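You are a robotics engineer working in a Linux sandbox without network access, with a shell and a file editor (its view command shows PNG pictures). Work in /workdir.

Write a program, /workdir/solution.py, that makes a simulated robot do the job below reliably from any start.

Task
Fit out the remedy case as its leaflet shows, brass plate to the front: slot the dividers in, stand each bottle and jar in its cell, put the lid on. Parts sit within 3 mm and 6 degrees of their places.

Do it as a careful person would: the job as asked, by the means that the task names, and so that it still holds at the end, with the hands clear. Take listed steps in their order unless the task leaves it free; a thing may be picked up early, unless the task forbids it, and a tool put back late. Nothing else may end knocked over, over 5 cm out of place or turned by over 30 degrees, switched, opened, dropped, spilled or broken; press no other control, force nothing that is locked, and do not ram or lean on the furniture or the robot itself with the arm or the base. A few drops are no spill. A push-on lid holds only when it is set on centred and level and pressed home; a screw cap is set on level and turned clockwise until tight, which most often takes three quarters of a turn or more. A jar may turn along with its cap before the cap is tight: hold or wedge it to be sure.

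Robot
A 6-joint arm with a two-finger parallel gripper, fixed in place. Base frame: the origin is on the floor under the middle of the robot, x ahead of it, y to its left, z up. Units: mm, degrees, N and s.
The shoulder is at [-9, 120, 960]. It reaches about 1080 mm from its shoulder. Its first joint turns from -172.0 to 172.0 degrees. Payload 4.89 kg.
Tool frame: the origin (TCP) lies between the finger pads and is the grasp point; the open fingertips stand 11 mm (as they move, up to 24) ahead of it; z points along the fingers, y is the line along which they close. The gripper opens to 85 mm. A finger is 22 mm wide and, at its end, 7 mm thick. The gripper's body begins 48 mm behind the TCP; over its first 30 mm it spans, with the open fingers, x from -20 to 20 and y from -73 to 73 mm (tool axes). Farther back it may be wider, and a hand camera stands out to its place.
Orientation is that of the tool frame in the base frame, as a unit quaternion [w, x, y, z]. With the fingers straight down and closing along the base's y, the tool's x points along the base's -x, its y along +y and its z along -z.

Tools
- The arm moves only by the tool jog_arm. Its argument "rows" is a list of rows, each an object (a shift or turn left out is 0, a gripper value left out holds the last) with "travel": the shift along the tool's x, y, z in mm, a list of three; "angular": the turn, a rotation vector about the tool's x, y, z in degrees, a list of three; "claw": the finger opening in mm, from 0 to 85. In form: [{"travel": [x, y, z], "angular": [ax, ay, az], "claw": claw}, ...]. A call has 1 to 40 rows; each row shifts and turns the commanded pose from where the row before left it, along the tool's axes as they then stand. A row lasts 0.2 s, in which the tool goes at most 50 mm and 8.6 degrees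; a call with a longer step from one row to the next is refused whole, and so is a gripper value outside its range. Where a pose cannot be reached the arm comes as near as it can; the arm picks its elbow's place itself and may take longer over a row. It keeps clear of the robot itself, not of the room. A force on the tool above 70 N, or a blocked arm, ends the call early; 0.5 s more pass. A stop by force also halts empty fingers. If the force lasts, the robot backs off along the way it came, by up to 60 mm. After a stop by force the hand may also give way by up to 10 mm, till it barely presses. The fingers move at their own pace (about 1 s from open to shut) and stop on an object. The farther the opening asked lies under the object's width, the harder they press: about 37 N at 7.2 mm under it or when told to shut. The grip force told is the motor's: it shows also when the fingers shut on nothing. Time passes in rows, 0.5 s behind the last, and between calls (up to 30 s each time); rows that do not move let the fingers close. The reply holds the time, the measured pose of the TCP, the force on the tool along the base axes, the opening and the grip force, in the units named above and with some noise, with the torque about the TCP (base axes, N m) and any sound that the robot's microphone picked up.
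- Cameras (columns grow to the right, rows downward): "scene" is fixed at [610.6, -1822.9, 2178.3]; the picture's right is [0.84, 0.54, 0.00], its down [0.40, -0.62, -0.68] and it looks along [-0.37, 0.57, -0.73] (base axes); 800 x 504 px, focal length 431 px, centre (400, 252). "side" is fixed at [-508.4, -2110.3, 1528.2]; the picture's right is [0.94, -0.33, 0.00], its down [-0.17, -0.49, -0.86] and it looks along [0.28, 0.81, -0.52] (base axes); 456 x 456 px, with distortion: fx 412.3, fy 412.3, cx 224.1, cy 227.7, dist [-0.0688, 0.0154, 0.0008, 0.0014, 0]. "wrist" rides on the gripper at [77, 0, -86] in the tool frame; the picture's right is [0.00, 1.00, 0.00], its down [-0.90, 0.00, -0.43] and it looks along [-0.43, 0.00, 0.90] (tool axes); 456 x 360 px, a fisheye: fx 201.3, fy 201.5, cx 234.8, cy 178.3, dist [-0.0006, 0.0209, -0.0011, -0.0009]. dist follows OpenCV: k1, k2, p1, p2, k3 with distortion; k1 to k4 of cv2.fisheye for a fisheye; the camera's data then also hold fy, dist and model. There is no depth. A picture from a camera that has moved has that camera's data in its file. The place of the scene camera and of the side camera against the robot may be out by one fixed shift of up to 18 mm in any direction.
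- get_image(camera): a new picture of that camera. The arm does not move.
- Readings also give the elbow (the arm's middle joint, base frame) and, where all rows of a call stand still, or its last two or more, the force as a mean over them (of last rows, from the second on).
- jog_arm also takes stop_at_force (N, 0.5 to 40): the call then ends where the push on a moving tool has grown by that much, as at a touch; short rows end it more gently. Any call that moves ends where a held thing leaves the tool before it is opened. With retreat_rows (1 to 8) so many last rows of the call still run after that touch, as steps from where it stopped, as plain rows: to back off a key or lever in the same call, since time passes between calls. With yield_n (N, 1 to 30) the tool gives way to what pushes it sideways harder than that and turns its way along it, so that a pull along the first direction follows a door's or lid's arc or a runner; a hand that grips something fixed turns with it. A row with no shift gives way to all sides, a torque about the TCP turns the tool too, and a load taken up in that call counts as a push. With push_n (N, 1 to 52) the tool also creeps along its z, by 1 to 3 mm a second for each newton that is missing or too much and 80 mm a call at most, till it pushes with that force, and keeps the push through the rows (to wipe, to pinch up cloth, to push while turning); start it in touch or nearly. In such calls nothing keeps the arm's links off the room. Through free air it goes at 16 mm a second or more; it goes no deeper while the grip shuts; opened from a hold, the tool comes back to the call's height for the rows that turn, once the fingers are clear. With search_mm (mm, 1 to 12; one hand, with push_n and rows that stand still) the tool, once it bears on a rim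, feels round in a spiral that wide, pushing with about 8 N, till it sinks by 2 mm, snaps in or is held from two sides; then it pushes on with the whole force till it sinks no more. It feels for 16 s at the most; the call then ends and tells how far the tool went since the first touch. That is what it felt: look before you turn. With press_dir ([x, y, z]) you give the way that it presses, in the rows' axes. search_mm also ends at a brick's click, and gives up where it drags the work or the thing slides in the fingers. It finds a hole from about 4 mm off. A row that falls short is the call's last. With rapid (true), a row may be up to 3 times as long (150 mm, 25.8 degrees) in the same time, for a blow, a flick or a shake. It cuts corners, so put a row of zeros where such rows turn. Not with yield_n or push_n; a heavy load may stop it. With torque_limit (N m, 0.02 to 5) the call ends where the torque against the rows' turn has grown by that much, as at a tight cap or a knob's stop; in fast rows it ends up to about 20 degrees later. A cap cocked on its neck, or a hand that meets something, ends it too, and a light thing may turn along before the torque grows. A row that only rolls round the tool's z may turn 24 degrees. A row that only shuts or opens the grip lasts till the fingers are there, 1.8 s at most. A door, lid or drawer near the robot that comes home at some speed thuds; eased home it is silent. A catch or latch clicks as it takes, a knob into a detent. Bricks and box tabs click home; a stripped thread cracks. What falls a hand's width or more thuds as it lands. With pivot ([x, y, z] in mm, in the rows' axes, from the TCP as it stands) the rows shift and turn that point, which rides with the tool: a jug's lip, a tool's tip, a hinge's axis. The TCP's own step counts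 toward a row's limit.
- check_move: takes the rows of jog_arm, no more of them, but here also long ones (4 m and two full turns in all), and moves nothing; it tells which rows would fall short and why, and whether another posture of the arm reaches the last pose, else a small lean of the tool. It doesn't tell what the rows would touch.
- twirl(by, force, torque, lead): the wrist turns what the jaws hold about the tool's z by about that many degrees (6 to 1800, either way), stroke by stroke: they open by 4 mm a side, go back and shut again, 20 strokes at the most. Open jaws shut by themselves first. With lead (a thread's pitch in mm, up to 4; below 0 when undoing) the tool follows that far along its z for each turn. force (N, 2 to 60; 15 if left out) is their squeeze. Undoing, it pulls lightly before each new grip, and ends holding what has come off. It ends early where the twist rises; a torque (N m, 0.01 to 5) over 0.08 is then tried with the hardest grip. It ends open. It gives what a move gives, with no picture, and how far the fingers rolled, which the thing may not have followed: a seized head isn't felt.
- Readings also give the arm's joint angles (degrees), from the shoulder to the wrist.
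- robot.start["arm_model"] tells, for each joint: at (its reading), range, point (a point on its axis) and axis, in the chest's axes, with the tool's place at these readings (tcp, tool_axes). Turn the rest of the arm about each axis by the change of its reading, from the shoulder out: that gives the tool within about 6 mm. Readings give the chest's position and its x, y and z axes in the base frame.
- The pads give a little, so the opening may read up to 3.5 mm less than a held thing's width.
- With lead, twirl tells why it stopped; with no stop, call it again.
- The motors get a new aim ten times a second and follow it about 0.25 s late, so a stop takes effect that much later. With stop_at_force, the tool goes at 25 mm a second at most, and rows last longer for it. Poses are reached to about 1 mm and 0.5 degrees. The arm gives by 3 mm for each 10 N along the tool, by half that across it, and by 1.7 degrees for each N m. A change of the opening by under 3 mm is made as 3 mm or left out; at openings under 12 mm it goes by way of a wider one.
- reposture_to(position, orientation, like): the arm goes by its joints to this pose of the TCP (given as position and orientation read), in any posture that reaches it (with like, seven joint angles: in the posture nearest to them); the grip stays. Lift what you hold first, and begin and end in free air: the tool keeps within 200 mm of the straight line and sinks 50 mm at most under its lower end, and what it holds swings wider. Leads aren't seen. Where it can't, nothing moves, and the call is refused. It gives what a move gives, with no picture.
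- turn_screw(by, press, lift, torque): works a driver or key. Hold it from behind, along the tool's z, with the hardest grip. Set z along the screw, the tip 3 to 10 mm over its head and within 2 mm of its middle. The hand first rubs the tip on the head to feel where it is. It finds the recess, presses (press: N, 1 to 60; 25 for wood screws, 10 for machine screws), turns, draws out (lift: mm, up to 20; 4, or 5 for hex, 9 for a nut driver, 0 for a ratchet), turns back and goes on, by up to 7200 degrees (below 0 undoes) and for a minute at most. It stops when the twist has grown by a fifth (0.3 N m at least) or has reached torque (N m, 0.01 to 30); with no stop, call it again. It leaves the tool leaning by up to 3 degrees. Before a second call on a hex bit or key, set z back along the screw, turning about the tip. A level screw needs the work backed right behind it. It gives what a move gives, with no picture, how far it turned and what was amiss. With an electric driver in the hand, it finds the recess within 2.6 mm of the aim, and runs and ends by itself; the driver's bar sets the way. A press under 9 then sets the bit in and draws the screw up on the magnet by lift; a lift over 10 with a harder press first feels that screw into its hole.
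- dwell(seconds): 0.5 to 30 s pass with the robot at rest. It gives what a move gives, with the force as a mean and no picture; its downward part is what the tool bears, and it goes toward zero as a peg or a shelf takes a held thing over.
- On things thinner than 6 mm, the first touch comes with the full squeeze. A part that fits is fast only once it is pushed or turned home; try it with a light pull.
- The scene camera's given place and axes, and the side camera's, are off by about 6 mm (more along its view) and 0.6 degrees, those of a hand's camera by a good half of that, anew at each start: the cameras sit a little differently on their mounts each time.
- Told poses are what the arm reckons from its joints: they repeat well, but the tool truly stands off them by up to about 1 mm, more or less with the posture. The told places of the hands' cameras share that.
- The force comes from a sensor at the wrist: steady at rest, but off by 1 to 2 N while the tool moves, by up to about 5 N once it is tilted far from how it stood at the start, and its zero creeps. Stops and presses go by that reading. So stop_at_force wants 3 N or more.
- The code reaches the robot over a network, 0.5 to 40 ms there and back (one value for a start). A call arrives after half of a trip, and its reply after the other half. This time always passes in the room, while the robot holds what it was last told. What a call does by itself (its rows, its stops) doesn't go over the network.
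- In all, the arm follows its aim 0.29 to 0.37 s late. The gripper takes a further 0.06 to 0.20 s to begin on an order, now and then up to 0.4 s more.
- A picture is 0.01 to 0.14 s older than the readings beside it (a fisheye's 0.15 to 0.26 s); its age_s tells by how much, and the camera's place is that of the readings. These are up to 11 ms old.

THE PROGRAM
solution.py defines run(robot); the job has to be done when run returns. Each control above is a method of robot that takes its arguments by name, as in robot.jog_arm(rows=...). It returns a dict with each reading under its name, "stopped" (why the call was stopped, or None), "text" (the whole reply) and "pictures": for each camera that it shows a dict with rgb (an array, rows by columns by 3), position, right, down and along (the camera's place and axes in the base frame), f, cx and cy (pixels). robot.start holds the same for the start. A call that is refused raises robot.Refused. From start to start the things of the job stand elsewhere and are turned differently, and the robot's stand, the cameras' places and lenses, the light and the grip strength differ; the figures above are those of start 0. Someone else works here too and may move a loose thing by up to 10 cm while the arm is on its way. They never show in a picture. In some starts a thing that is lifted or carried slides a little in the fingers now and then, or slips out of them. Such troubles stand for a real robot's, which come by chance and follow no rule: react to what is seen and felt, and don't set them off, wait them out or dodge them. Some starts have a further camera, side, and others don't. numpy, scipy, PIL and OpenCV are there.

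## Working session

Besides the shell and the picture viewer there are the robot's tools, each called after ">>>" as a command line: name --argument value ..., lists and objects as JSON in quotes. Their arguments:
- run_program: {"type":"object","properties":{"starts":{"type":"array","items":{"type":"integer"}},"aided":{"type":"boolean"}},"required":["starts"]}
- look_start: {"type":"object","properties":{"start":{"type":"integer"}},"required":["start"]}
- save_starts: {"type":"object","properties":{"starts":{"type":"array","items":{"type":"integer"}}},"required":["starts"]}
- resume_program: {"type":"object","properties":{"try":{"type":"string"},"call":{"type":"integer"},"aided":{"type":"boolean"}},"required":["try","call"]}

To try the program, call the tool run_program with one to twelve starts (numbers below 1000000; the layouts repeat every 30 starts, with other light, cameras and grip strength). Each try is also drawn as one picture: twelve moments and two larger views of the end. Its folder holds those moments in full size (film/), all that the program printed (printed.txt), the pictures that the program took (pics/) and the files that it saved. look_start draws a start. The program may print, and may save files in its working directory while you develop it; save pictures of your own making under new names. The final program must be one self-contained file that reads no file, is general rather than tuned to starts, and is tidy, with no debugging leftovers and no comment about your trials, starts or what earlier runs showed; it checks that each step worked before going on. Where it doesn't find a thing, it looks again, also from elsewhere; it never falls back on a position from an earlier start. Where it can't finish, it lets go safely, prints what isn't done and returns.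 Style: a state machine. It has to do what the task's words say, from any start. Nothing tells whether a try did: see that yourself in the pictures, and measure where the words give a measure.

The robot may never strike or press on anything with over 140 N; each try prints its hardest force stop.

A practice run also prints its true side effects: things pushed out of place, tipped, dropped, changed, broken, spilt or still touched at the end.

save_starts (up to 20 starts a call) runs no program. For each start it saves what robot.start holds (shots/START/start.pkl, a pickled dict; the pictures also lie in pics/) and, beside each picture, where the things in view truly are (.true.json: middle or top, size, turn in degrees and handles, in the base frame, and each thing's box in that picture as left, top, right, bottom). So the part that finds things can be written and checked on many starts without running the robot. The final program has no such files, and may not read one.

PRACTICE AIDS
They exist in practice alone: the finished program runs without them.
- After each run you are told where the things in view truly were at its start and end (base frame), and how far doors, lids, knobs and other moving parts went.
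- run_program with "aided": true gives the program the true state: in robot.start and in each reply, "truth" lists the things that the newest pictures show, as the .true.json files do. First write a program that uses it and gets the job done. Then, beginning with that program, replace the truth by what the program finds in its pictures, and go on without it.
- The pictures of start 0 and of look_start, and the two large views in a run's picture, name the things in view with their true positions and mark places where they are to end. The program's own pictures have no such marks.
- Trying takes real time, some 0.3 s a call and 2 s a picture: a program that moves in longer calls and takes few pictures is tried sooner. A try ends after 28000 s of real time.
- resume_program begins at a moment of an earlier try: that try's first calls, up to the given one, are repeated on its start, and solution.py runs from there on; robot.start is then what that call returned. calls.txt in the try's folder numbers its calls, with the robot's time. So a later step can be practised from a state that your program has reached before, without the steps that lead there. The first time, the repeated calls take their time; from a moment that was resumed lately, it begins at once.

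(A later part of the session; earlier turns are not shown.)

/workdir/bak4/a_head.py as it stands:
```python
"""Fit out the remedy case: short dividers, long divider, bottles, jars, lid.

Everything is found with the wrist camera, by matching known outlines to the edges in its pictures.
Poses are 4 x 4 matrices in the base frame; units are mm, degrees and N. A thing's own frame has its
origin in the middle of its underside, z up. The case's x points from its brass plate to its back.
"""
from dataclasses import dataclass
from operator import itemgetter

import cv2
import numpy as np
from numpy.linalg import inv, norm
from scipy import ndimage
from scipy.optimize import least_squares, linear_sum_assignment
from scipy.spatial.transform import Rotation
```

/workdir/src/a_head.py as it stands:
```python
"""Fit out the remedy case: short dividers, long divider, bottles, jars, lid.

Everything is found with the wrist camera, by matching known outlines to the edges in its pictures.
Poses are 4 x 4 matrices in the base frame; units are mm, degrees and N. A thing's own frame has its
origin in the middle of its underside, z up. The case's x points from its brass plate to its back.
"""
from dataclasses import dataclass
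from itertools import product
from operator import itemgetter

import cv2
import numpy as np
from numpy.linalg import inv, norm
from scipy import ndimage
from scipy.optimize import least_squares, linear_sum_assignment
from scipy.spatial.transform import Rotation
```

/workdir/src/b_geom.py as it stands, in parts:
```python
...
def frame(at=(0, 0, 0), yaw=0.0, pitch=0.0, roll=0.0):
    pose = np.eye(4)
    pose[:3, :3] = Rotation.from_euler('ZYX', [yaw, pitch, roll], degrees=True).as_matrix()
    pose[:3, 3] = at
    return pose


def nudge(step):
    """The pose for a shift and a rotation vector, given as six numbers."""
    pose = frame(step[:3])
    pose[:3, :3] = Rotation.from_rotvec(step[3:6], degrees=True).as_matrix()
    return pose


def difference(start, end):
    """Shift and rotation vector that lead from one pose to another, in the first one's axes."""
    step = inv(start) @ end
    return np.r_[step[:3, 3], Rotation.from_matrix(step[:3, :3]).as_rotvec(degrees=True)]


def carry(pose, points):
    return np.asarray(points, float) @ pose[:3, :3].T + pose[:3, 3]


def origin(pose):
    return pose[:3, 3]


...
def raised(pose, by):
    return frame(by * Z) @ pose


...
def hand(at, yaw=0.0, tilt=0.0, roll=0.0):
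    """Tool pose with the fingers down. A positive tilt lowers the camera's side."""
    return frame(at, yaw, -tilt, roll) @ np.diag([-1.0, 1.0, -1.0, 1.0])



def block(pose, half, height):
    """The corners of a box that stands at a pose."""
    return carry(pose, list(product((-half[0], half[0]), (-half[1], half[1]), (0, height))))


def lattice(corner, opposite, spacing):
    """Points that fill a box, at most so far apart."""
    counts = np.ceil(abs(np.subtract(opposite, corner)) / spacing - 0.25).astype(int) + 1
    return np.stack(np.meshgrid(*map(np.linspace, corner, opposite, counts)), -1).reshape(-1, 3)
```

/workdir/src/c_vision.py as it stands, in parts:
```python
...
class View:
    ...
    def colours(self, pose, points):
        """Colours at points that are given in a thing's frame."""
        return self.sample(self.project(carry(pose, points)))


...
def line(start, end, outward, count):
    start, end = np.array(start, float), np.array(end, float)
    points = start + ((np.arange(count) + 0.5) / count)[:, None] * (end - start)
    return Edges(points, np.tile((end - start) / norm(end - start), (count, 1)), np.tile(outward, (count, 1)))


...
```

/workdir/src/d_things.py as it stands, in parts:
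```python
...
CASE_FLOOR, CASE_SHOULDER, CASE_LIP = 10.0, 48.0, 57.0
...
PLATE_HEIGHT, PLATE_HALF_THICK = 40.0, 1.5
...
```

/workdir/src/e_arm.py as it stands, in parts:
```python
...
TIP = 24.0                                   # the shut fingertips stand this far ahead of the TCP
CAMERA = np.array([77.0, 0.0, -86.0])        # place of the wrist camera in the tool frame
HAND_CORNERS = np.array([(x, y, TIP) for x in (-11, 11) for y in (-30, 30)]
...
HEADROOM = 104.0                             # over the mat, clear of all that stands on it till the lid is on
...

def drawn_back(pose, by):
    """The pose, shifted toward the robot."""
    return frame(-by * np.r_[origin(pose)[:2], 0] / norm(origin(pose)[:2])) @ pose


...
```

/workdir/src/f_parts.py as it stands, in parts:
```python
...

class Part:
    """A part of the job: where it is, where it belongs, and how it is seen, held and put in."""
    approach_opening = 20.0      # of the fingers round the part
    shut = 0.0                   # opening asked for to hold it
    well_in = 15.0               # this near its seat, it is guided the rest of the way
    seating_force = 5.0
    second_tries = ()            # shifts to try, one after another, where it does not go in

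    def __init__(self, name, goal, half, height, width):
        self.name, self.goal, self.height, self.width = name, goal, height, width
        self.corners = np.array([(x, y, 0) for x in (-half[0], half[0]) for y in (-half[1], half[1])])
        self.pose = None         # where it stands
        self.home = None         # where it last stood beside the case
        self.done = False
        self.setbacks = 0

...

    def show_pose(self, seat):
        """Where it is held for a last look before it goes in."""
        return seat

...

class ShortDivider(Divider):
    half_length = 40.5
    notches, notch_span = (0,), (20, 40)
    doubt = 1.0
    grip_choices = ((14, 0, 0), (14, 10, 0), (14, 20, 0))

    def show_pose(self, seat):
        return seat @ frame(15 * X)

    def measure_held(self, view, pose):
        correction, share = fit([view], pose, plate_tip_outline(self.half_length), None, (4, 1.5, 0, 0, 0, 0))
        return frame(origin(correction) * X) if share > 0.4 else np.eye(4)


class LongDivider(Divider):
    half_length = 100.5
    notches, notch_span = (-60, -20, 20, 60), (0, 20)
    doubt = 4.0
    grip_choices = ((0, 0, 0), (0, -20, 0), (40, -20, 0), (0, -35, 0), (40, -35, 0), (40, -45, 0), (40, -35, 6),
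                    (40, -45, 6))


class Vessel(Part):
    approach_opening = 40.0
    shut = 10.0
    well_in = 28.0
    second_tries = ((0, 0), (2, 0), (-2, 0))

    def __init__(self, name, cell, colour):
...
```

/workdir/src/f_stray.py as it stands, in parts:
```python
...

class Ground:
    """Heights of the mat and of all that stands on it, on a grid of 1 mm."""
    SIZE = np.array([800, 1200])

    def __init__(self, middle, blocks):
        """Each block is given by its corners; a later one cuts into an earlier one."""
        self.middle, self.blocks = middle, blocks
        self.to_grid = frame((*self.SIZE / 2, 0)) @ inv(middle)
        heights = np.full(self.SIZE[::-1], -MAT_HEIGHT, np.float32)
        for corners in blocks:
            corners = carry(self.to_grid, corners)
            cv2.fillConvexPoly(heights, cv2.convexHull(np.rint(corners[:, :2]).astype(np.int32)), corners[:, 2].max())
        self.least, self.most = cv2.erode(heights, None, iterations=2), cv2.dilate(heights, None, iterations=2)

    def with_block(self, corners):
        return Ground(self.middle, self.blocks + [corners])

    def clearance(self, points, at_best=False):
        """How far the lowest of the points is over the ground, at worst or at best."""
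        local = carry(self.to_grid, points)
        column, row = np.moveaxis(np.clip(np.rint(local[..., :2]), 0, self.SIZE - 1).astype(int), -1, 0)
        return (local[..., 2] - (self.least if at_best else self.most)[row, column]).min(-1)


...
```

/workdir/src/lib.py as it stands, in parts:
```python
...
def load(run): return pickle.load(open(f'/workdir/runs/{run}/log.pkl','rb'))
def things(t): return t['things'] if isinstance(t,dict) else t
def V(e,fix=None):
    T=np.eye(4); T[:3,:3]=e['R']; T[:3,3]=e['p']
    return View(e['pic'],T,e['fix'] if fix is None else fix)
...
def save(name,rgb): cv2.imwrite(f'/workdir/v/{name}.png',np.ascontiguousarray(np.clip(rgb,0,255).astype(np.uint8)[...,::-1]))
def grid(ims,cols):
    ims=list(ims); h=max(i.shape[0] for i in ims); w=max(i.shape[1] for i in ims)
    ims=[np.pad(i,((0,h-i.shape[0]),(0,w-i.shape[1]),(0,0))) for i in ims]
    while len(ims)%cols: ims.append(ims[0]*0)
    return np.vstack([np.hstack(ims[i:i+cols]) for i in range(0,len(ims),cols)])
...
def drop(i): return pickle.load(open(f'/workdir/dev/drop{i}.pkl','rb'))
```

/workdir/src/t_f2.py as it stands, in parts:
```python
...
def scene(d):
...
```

View /workdir/v/a.png

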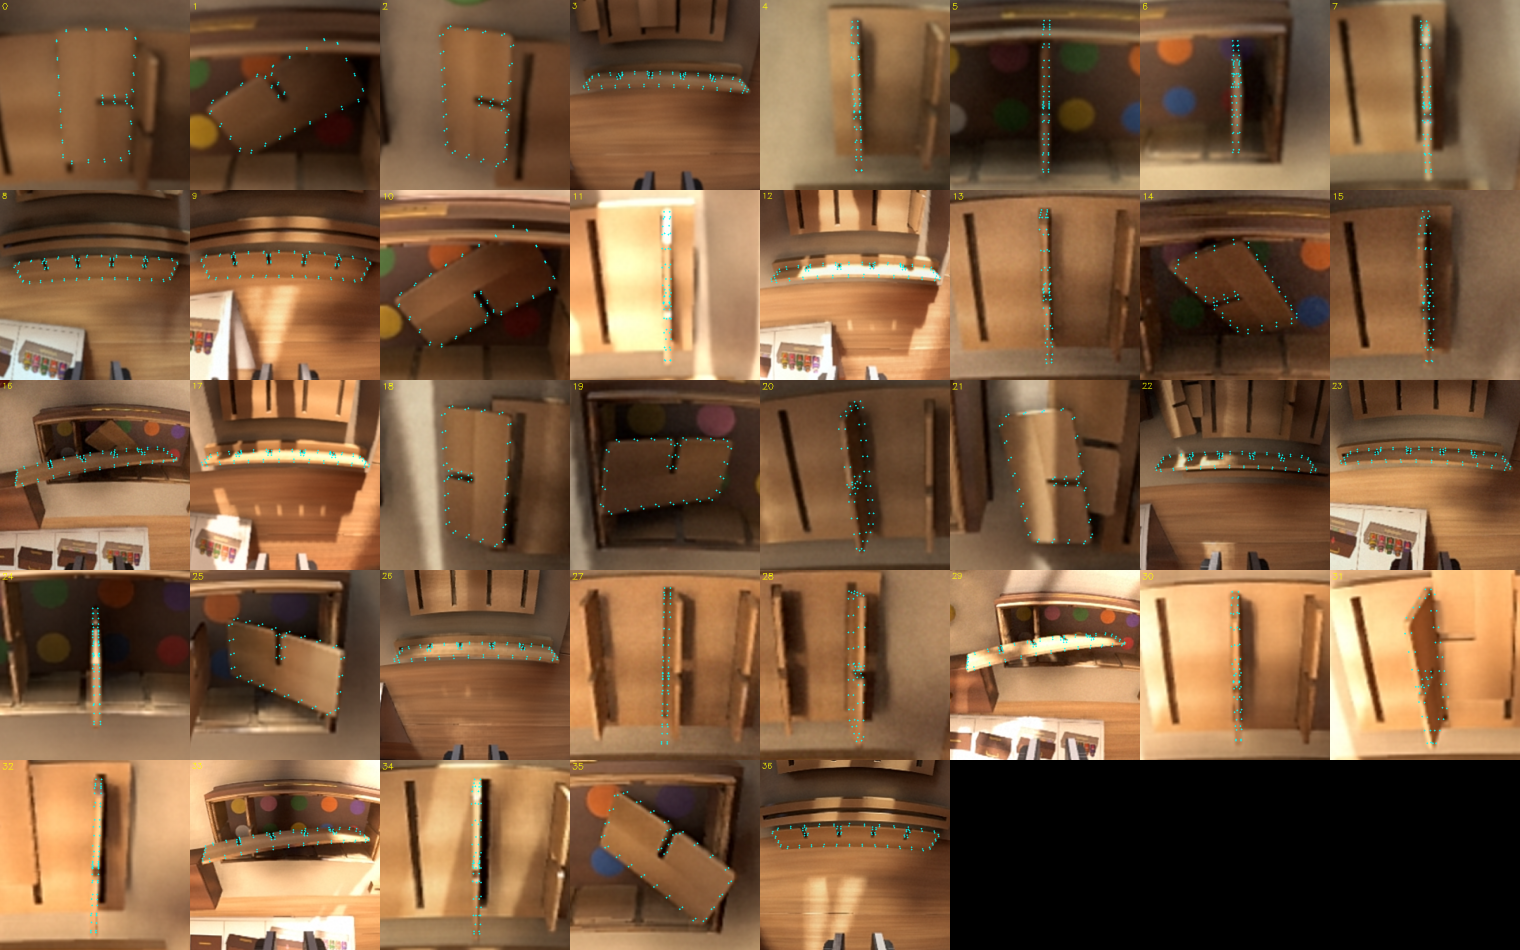

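```bash
cd /workdir/src; cat >> f_stray.py <<'EOF'


def flattened(pose):
    """The pose of a divider, made exactly flat if it is nearly so."""
    normal = pose[:3, 1] * np.sign(pose[2, 1])
    middle = carry(pose, PLATE_HEIGHT / 2 * Z)
    turn = np.degrees(np.cross(normal, Z))
    return nudge(np.r_[middle, turn]) @ frame(-middle) @ pose if normal[2] > np.cos(np.radians(8)) else pose


@dataclass
class Hold:
    """A way to take hold of a divider: by its faces, or pinched between two opposite edges."""
    tool: np.ndarray     # in the divider's frame
    width: float
    opening: float
    cost: float

    @property
    def by_faces(self):
        return self.width < PLATE_HEIGHT

    def fits(self, ground, pose, back=0.0):
        """Whether the hand has room. In a pinch the fingertips may come down to the ground."""
        tool = pose @ self.tool @ frame(-(back or (0.0 if self.by_faces else 5.0)) * Z)
        return ground.clearance(carry(tool, hand_shape(self.opening))) > 2.5

    def before(self, pose):
        return pose @ self.tool @ frame(-STAND_OFF * Z)


@cache
def all_holds(half_length):
    holds, middle = [], PLATE_HEIGHT / 2
    for tilt in range(-180, 180, 15):
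        for share, z, opening in product((0, -0.35, 0.35, -0.7, 0.7, -0.9, 0.9), (4, 12, 28, 36), (20.0, 12.0)):
            inset = min((1 - abs(share)) * half_length, middle - abs(z - middle))
            cost = abs(share) + (12 - min(inset, 12)) / 8 + (20 - opening) / 4
            holds.append(Hold(hand((share * half_length, 0, z), 0, tilt) @ frame(-12 * Z), 3.2, opening, cost))
        for share, corner in product((0, -0.25, 0.25, -0.5, 0.5), (0, -9, 9)):
            cost = abs(share) + abs(corner) / 9 + corner * np.sin(np.radians(tilt)) / 4
            if 2 * half_length < WIDEST:
                tool = hand((0, 0, middle * (1 + share)), 90, tilt) @ frame((corner, 0, 1.5 - tip(WIDEST)))
                holds.append(Hold(tool, 2 * half_length, WIDEST, cost + 2))
            for roll, opening in product((-90, 90), (52.0, 46.0)):
                tool = frame((share * half_length, 0, middle), roll=roll) @ hand((0, 0, 0), 0, tilt)
                if abs(tilt) <= 30:
                    holds.append(Hold(tool @ frame((corner, 0, 1.5 - tip(opening))), PLATE_HEIGHT, opening,
                                      cost + abs(tilt) / 15 + (52 - opening) / 6))
    room = (half_length + 1.5, 4.0, middle + 1.5)
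    return [hold for hold in holds
            if not np.all(abs(carry(hold.tool, hand_shape(hold.opening)) - middle * Z) < room, axis=1).any()]


def lean(tool):
    return np.degrees(np.arccos(np.clip(-tool[2, 2], -1, 1)))


def twist(tool):
    """How far the hand is turned from having its camera toward the robot."""
    return norm(difference(hand((0, 0, 0), np.degrees(np.arctan2(tool[1, 3], tool[0, 3]))), tool)[3:])


def plan_move(arm, ground, divider, stances):
    """A hold that takes the divider from where it lies to one of the stances, which differ only in place and yaw.

    Gives the divider's pose as the hold counts it, the hold and the stance; or None.
    """
    with_divider = ground.with_block(carry(divider.pose, divider.corners))
    options = []
    for pose, hold in product((divider.pose, divider.pose @ frame(yaw=180)), all_holds(divider.half_length)):
        leans = np.array([lean(pose @ hold.tool), lean(stances[0] @ hold.tool)])
        if leans.max() < 68:
            options.append((hold.cost + np.sum((leans / 30) ** 2) + (twist(pose @ hold.tool) / 100) ** 2, pose, hold))
    refused = set()

    def reaches(tool, *way):
        attitude = np.rint(10 * tool[:3, :3]).astype(int).tobytes(), tuple(origin(tool) // 150)
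        if attitude not in refused and not arm.route(*way):
            refused.add(attitude)
        return attitude not in refused

    for _, pose, hold in sorted(options, key=first):
        if not (hold.fits(ground, pose) and hold.fits(ground, pose, 20.0) and hold.fits(with_divider, pose, STAND_OFF)):
            continue
        tool = pose @ hold.tool
        fetch = [hold.before(pose), hold.before(pose), tool @ frame(8 * Z), raised(tool, HEADROOM + 20)]
        for stance in sorted(stances, key=lambda stance: twist(stance @ hold.tool))[:12]:
            goal = stance @ hold.tool
            if (hold.fits(ground, stance) and reaches(tool, *fetch)
                    and reaches(goal, *fetch, raised(goal, HEADROOM + 20), goal, hold.before(stance))):
                return pose, hold, stance
    return None
EOF
python - <<'EOF'
p='a_head.py'; s=open(p).read()
s=s.replace('from itertools','from functools import cache\nfrom itertools'); open(p,'w').write(s)
p='f_stray.py'; s=open(p).read()
s=s.replace("astray\n\nclass Ground","astray\n\nSTAND_OFF = 45.0     # the hand comes up to a hold along its fingers, from this far back\n\n\nclass Ground"); open(p,'w').write(s)
p='e_arm.py'; s=open(p).read()
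s=s.replace("CAMERA = np","WIDEST = 85.0                                # opening of the fingers\nCAMERA = np",1)
s=s.replace('''def drawn_back(''','''def tip(opening):
    """How far the fingertips stand ahead of the TCP."""
    return TIP - 13.0 * (opening / WIDEST) ** 2.6


@cache
def hand_shape(opening):
    """Points that fill the fingers, their links, the gripper's body, the wrist and the camera."""
    inner, end = opening / 2, tip(opening)
    fingers = np.vstack([lattice((-width, inner, end - start - length), (width, inner + thick, end - start), 7.0)
                         for start, length, width, thick in ((0, 20, 11, 7), (22, 13, 11, 15), (37, 35, 16, 32))])
    rest = (((-20, -68, -78), (20, 68, -48)), ((-45, -45, -200), (45, 45, -80)), ((25, -27, -110), (107, 27, -62)))
    return np.vstack([fingers, fingers * (1, -1, 1)] + [lattice(*corners, 7.0) for corners in rest])


def drawn_back(''')
open(p,'w').write(s)
p='f_parts.py'; s=open(p).read()
s=s.replace("self.corners = np.array([(x, y, 0) for x in (-half[0], half[0]) for y in (-half[1], half[1])])","self.corners = block(np.eye(4), half, height)")
s=s.replace('''class ShortDivider(Divider):''','''class ShortDivider(Divider):''')
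s=s.replace('''    def show_pose(self, seat):
        return seat @ frame(15 * X)
''','''    def stances(self):
        """Lists of poses beside the case to set it down in, the most useful first: upright, flat, upside down."""
        spots = [frame((x, y, 0), yaw) for (x, y), yaw in product(FREE_SPOTS, range(-180, 180, 45))]
        return [[spot @ attitude for spot in spots]
                for attitude in (np.eye(4), frame((0, 20, PLATE_HALF_THICK), roll=90), frame(PLATE_HEIGHT * Z, roll=180))]

    def show_pose(self, seat):
        return seat @ frame(15 * X)
''')
s=s.replace('''                    (40, -45, 6))
''','''                    (40, -45, 6))

    def stances(self):
        """Lists of poses to set it down in, the most useful first: upright, or slanting out of an end of the case."""
        upright = [frame((x, y, 0), yaw) for (x, y), yaw in product(FREE_SPOTS, (-90, 90))]
        slanting = [[frame((0, 66 * end, CASE_FLOOR + 2), roll=54 * end) @ frame((20, self.half_length * end, 0), -90, roll=90)]
                    for end in (1, -1)]
        return [upright] + slanting
''')
s=s.replace('''class Part:''','''FREE_SPOTS = ((-100, 0), (-100, -40), (100, 0))     # on the mat, in the case's frame


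class Part:''')
open(p,'w').write(s)
EOF
cat > t_f3.py <<'EOF'
import sys
__name__='x'
exec(open('t_f2.py').read())
F=pickle.load(open('/workdir/dev/found.pkl','rb'))
class A:
    def route(self,*w): return twist(w[2])<150
for i in [int(a) for a in sys.argv[1:]] or range(37):
    d=drop(i); part,others,G=scene(d); part.pose=flattened(F[i]); t0=time.time(); c=d['case']
    for k,st in enumerate(part.stances()):
        r=plan_move(A(),G,part,[c@s for s in st])
        if r: break
    print(i,d['name'][:5],np.rint(carry(inv(c)@part.pose,20*Z)),'normal',np.rint(np.degrees(np.arccos(abs(part.pose[2,1])))),end=' ')
    if r:
        pose,hold,s=r; print('kind',k,'w',hold.width,hold.opening,'at',np.rint(carry(hold.tool,tip(hold.opening)*Z)),'lean %.0f %.0f twist %.0f %.0f'%(lean(pose@hold.tool),lean(s@hold.tool),twist(pose@hold.tool),twist(s@hold.tool)),np.rint(origin(inv(c)@s)),end='')
    print(' %.1fs'%(time.time()-t0))
EOF
python --version; OMP_NUM_THREADS=1 python t_f3.py
```

```text
Python 3.13.15
0 short [ 23. 248.  16.] normal 0.0 kind 0 w 81.0 85.0 at [ 0.  3. 11.] lean 30 60 twist 124 61 [100.   0.   0.] 0.5s
1 short [-1. 52. 12.] normal 0.0  0.3s
2 short [ 21. 163.   9.] normal 27.0 kind 0 w 81.0 85.0 at [-0. -8. 21.] lean 48 15 twist 78 20 [100.   0.   0.] 0.1s
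3 long  [127. 259.  32.] normal 89.0 kind 0 w 3.2 20.0 at [ 0.  0. 16.] lean 1 0 twist 59 73 [-100.    0.    0.] 0.5s
4 short [ 34. 190.  29.] normal 90.0 kind 0 w 3.2 20.0 at [ 0.  0. 16.] lean 7 0 twist 23 7 [-100.  -40.    0.] 0.1s
5 short [ -1. -20.  29.] normal 88.0 kind 0 w 3.2 20.0 at [ 0.  0. 16.] lean 2 0 twist 8 7 [-100.  -40.    0.] 0.1s
6 short [-6. 78. 50.] normal 90.0 kind 0 w 3.2 20.0 at [ 6.  0. 20.] lean 45 45 twist 48 46 [100.  -0.   0.] 0.1s
7 short [ 35. 314.  29.] normal 87.0 kind 0 w 3.2 20.0 at [ 0.  0. 16.] lean 3 0 twist 31 7 [-100.  -40.    0.] 0.1s
8 long  [172. 251.  -4.] normal 20.0  0.1s
9 long  [176. 254.  -3.] normal 20.0 kind 1 w 40.0 46.0 at [-50.  -2.  20.] lean 20 54 twist 75 113 [ 20. 125.  93.] 0.1s
10 short [-1. 53. 11.] normal 0.0  0.3s
11 short [ 29. 311.  27.] normal 89.0 kind 0 w 3.2 20.0 at [ 0.  0. 16.] lean 8 0 twist 32 6 [-100.  -40.    0.] 0.1s
12 long  [126. 252.  24.] normal 89.0 kind 0 w 3.2 20.0 at [ 0.  0. 16.] lean 1 0 twist 67 80 [-100.    0.    0.] 0.1s
13 short [ 31. 231.  26.] normal 89.0 kind 0 w 3.2 20.0 at [ 0.  0. 16.] lean 6 0 twist 29 14 [100.   0.   0.] 0.1s
14 short [-1. -6. 32.] normal 31.0 kind 1 w 40.0 52.0 at [-20.  -2.  20.] lean 31 0 twist 33 15 [100.  20.   2.] 0.1s
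15 short [ 26. 312.  28.] normal 87.0 kind 0 w 3.2 20.0 at [ 0.  0. 16.] lean 8 0 twist 34 14 [100.   0.   0.] 0.1s
16 long  [  8. -30.  61.] normal 89.0 kind 0 w 3.2 20.0 at [ 3.  0. 17.] lean 3 15 twist 75 73 [-100.    0.    0.] 0.1s
17 long  [133. 248.  29.] normal 85.0 kind 0 w 3.2 20.0 at [ 0.  0. 16.] lean 5 0 twist 65 77 [-100.    0.    0.] 0.1s
18 short [ 34. 167.  10.] normal 32.0 kind 2 w 81.0 85.0 at [ 0.  8. 14.] lean 43 15 twist 82 15 [-100.  -40.   40.] 0.3s
19 short [  5. -66.  34.] normal 34.0 kind 1 w 40.0 52.0 at [29. -2. 20.] lean 34 0 twist 104 4 [-100.  -20.    2.] 0.2s
20 short [ 36. 270.  23.] normal 87.0 kind 0 w 3.2 20.0 at [ 0.  0. 16.] lean 3 0 twist 25 4 [-100.  -40.    0.] 0.1s
21 short [ 41. 143.   7.] normal 21.0  0.3s
22 long  [111. 215.  20.] normal 88.0 kind 0 w 3.2 20.0 at [ 0.  0. 16.] lean 2 0 twist 70 82 [-100.    0.    0.] 0.1s
23 long  [131. 258.  27.] normal 89.0 kind 0 w 3.2 20.0 at [ 0.  0. 16.] lean 3 0 twist 66 81 [-100.    0.    0.] 0.1s
24 short [10. 28. 50.] normal 90.0 kind 0 w 3.2 20.0 at [-8.  0. 20.] lean 46 45 twist 46 45 [100.  -0.   0.] 0.1s
25 short [ 8. 76. 36.] normal 40.0  0.4s
26 long  [128. 255.  30.] normal 90.0 kind 0 w 3.2 20.0 at [ 0.  0. 16.] lean 1 0 twist 72 88 [-100.   -0.    0.] 0.1s
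27 short [ 37. 268.  32.] normal 90.0 kind 0 w 3.2 20.0 at [ 0.  0. 16.] lean 2 0 twist 23 0 [-100.  -40.    0.] 0.1s
28 short [ 41. 312.  27.] normal 83.0 kind 0 w 3.2 20.0 at [ 0.  0. 16.] lean 11 0 twist 26 0 [-100.  -40.    0.] 0.1s
29 long  [  6. -40.  65.] normal 89.0 kind 0 w 3.2 20.0 at [ 3.  0. 17.] lean 6 15 twist 90 88 [-100.   -0.    0.] 0.1s
30 short [ 31. 231.  27.] normal 88.0 kind 0 w 3.2 20.0 at [ 0.  0. 16.] lean 8 0 twist 21 1 [-100.  -40.    0.] 0.1s
31 short [ 31. 228.  28.] normal 81.0 kind 0 w 3.2 20.0 at [ 0.  0. 16.] lean 12 0 twist 23 1 [-100.  -40.    0.] 0.1s
32 short [ 32. 307.  33.] normal 88.0 kind 0 w 3.2 20.0 at [ 0.  0. 16.] lean 3 0 twist 27 1 [-100.  -40.    0.] 0.1s
33 long  [ 12. -12.  58.] normal 90.0 kind 0 w 3.2 20.0 at [ 3.  0. 17.] lean 0 15 twist 86 86 [-100.    0.    0.] 0.1s
34 short [ 35. 266.  32.] normal 88.0 kind 0 w 3.2 20.0 at [ 0.  0. 16.] lean 2 0 twist 25 3 [-100.  -40.    0.] 0.1s
35 short [ 6. 72. 37.] normal 37.0  0.4s
36 long  [166. 252.  -2.] normal 28.0  0.2s
```

```bash
cd /workdir/runs; for f in */dev.txt; do grep -B6 -h "! Dropped" $f | grep -E "^(pick|insert|draw_out|regrip)|Dropped" | tail -n 6 | tr '\n' ' ' | sed "s#^#$f #;s/  */ /g;s/\$/\n/"; done | cut -c1-260; ls | wc -l; du -sh /workdir/runs
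```

```text
014_start12/dev.txt pick long divider t 229.1 ! Dropped t 238.3 in pick from pick [-0.4 -0.3 29.7] pick long divider t 247.2 ! Dropped t 256.6 in pick from pick [-0.7 -0.1 30.1] 
014_start2/dev.txt pick arnica bottle t 385.9 ! Dropped t 393.6 in pick from pick [-0.2 0.3 30.2] 
014_start5/dev.txt pick lid t 861.6 ! Dropped t 870.2 in pick from pick [ 0.1 0.1 29.9] 
014_start6/dev.txt pick long divider t 269.2 ! Dropped t 277.6 in pick from pick [-0. 0.8 83.6] 
014_start7/dev.txt pick short divider 2 t 81.4 insert short divider 2 t 90.5 ! Dropped t 93.5 in insert from pick [ 15.4 -249.9 101.4] 
016_start34/dev.txt pick long divider t 244.3 ! Dropped t 253.4 in pick from pick [-0.5 -0.9 29.7] draw_out long divider t 359.6 regrip long divider t 368.3 ! Dropped t 383.3 in regrip from pick [-6.9 1.7 74.7] 
016_start41/dev.txt pick short divider 4 t 184.3 ! Dropped t 195.2 in pick from pick [-8.1 -7.9 85.5] 
016_start48/dev.txt pick short divider 3 t 139.1 ! Dropped t 146.0 in pick from pick [-0.1 -0.2 29.7] 
017_start61/dev.txt pick short divider 3 t 139.5 ! Dropped t 145.8 in pick from pick [ 0.3 0.3 30.6] 
017_start64/dev.txt pick short divider 4 t 184.5 ! Dropped t 193.5 in pick from pick [-14.4 -3.1 94.4] 
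017_start67/dev.txt draw_out long divider t 284.1 regrip long divider t 291.8 ! Dropped t 308.1 in regrip from pick [ -8. 0.3 100.4] 
017_start76/dev.txt pick short divider 2 t 94.1 insert short divider 2 t 104.4 draw_out short divider 2 t 123.9 ! Dropped t 130.0 in draw_out from pick [ 54.2 -297. 104.4] 
018_start90/dev.txt pick long divider t 263.5 ! Dropped t 270.3 in pick from pick [ 0. 0. 30.] 
018_start91/dev.txt pick short divider 2 t 125.8 pick short divider 3 t 172.9 ! Dropped t 178.9 in pick from pick [ 0.7 -0.3 29.8] 
018_start95/dev.txt pick short divider 2 t 118.9 ! Dropped t 128.4 in pick from pick [ 0.1 0.7 30.4] 
018_start97/dev.txt pick short divider 3 t 172.6 ! Dropped t 187.9 in pick from pick [-12.7 -1.6 43.5] 
74
1.7G	/workdir/runs
```

```bash
cd /workdir/src; python - <<'EOF'
p='f_stray.py'; s=open(p).read()
a=s.index('@cache\ndef all_holds'); b=s.index('def lean(tool)')
s=s[:a]+'''def face_holds(half_length):
    for tilt, share, z, opening in product(range(-180, 180, 15), (0, -0.35, 0.35, -0.7, 0.7, -0.9, 0.9), (4, 12, 28, 36),
                                           (20.0, 12.0)):
        inset = min((1 - abs(share)) * half_length, z, PLATE_HEIGHT - z)
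        cost = abs(share) + (12 - inset) / 8 + (20 - opening) / 4
        yield Hold(hand((share * half_length, 0, z), 0, tilt) @ frame(-12 * Z), 3.2, opening, cost)


def pinches(square, width, opening, tilts, cost):
    """Pinches like a square one: with the hand tilted, with one finger deeper, or with the corners of the fingertips."""
    for tilt, skew, corner in product(tilts, (0, -10, 10), (0, -9, 9)):
        deeper = 1.5 + abs(np.radians(skew)) * width / 2
        tool = square @ frame(pitch=-tilt, roll=skew) @ frame((corner, 0, deeper - tip(opening)))
        yield Hold(tool, width, opening, cost + abs(skew) / 3 + abs(corner) / 9)


@cache
def all_holds(half_length):
    holds, middle = list(face_holds(half_length)), PLATE_HEIGHT / 2
    for share in (0, -0.25, 0.25, -0.5, 0.5, -0.85, 0.85):
        if 2 * half_length < WIDEST:
            holds += pinches(hand((0, 0, middle * (1 + share)), 90), 2 * half_length, WIDEST, range(-180, 180, 15),
                             2 + 3 * share ** 2)
        for face, yaw, opening in product((-90, 90), (0, 180), (52.0, 46.0)):
            holds += pinches(frame((share * half_length, 0, middle), roll=face) @ hand((0, 0, 0), yaw), PLATE_HEIGHT, opening,
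                             (0, -20, 20), 3 * share ** 2 + (52 - opening) / 6)
    room = (half_length + 1.0, 4.0, middle + 1.0)
    return [hold for hold in holds
            if not np.all(abs(carry(hold.tool, hand_shape(hold.opening)) - middle * Z) < room, axis=1).any()]


'''+s[b:]
open(p,'w').write(s)
p='e_arm.py'; s=open(p).read()
s=s.replace("((0, 20, 11, 7), (22, 13, 11, 15), (37, 35, 16, 32))])","((0, 20, 11, 7), (22, 12, 11, 14), (36, 7, 13, 23),\n                                                             (46, 26, 18, 32))])")
open(p,'w').write(s)
EOF
OMP_NUM_THREADS=1 python t_f3.py 0 1 2 6 8 9 10 14 18 19 21 24 25 35 36
```

```text
0 short [ 23. 248.  16.] normal 0.0 kind 0 w 81.0 85.0 at [ 0.  3. 11.] lean 30 60 twist 124 61 [100.   0.   0.] 1.1s
1 short [-1. 52. 12.] normal 0.0  0.7s
2 short [ 21. 163.   9.] normal 27.0 kind 0 w 81.0 85.0 at [-0. -8. 21.] lean 48 15 twist 78 20 [100.   0.   0.] 0.2s
6 short [-6. 78. 50.] normal 90.0 kind 0 w 3.2 20.0 at [ 6.  0. 20.] lean 45 45 twist 48 46 [100.  -0.   0.] 0.1s
8 long  [172. 251.  -4.] normal 20.0  1.0s
9 long  [176. 254.  -3.] normal 20.0 kind 1 w 40.0 46.0 at [-50.  -2.  20.] lean 20 54 twist 75 113 [ 20. 125.  93.] 0.2s
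10 short [-1. 53. 11.] normal 0.0  0.7s
14 short [-1. -6. 32.] normal 31.0 kind 1 w 40.0 52.0 at [-20.  -2.  20.] lean 31 0 twist 33 15 [100.  20.   2.] 0.3s
18 short [ 34. 167.  10.] normal 32.0 kind 2 w 81.0 85.0 at [-0. -1.  4.] lean 28 30 twist 75 30 [-100.  -40.   40.] 0.7s
19 short [  5. -66.  34.] normal 34.0 kind 1 w 40.0 52.0 at [20. -2. 20.] lean 34 0 twist 85 4 [-100.  -60.    2.] 0.4s
21 short [ 41. 143.   7.] normal 21.0  0.7s
24 short [10. 28. 50.] normal 90.0 kind 0 w 3.2 20.0 at [-8.  0. 20.] lean 46 45 twist 46 45 [100.  -0.   0.] 0.1s
25 short [ 8. 76. 36.] normal 40.0 kind 1 w 40.0 52.0 at [-43.  -2.  20.] lean 40 0 twist 88 1 [100. -20.   2.] 0.4s
35 short [ 6. 72. 37.] normal 37.0  0.8s
36 long  [166. 252.  -2.] normal 28.0  0.5s
```

```bash
cd /workdir/src; cat > t_a.py <<'EOF'
exec(open('lib.py').read())
ims=[]; names=set()
for r in ['017_start60','017_start64','017_start67','016_start41','016_start48','017_start76']:
    try: L=load(r)
    except Exception as e: print(r,e); continue
    for e in L[:12]: names|={t['name'] for t in things(e['truth'])}
    case=[e['case'] for e in L if e['case'] is not None][0]; fix=L[-1]['fix']
    v=V(L[0],fix); g=np.stack(np.meshgrid(np.arange(450,-250,-2),np.arange(450,-450,-2),[-12],indexing='ij'),-1)[:,:,0]
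    im=np.clip(v.colours(case,g)-16,0,255).astype(np.uint8).copy()
    for x in(150,200,250,-150): cv2.line(im,(0,(450-x)//2),(450,(450-x)//2),(0,255,255),1)
    for y in(-360,-200,200,360): cv2.line(im,((450-y)//2,0),((450-y)//2,350),(0,255,0),1)
    ims.append(im)
print(names); save('a',grid(ims,3))
EOF
python t_a.py
```

```text
016_start41 [Errno 2] No such file or directory: '/workdir/runs/016_start41/log.pkl'
016_start48 [Errno 2] No such file or directory: '/workdir/runs/016_start48/log.pkl'
{'short divider', 'valerian tincture bottle', 'hawthorn tincture bottle', 'long divider', 'corked linden jar', 'thyme tincture bottle', 'corked rose jar', 'corked violet jar', 'arnica tincture bottle', 'corked sage jar', 'corked marigold jar', 'case lid', 'yarrow tincture bottle'}
```

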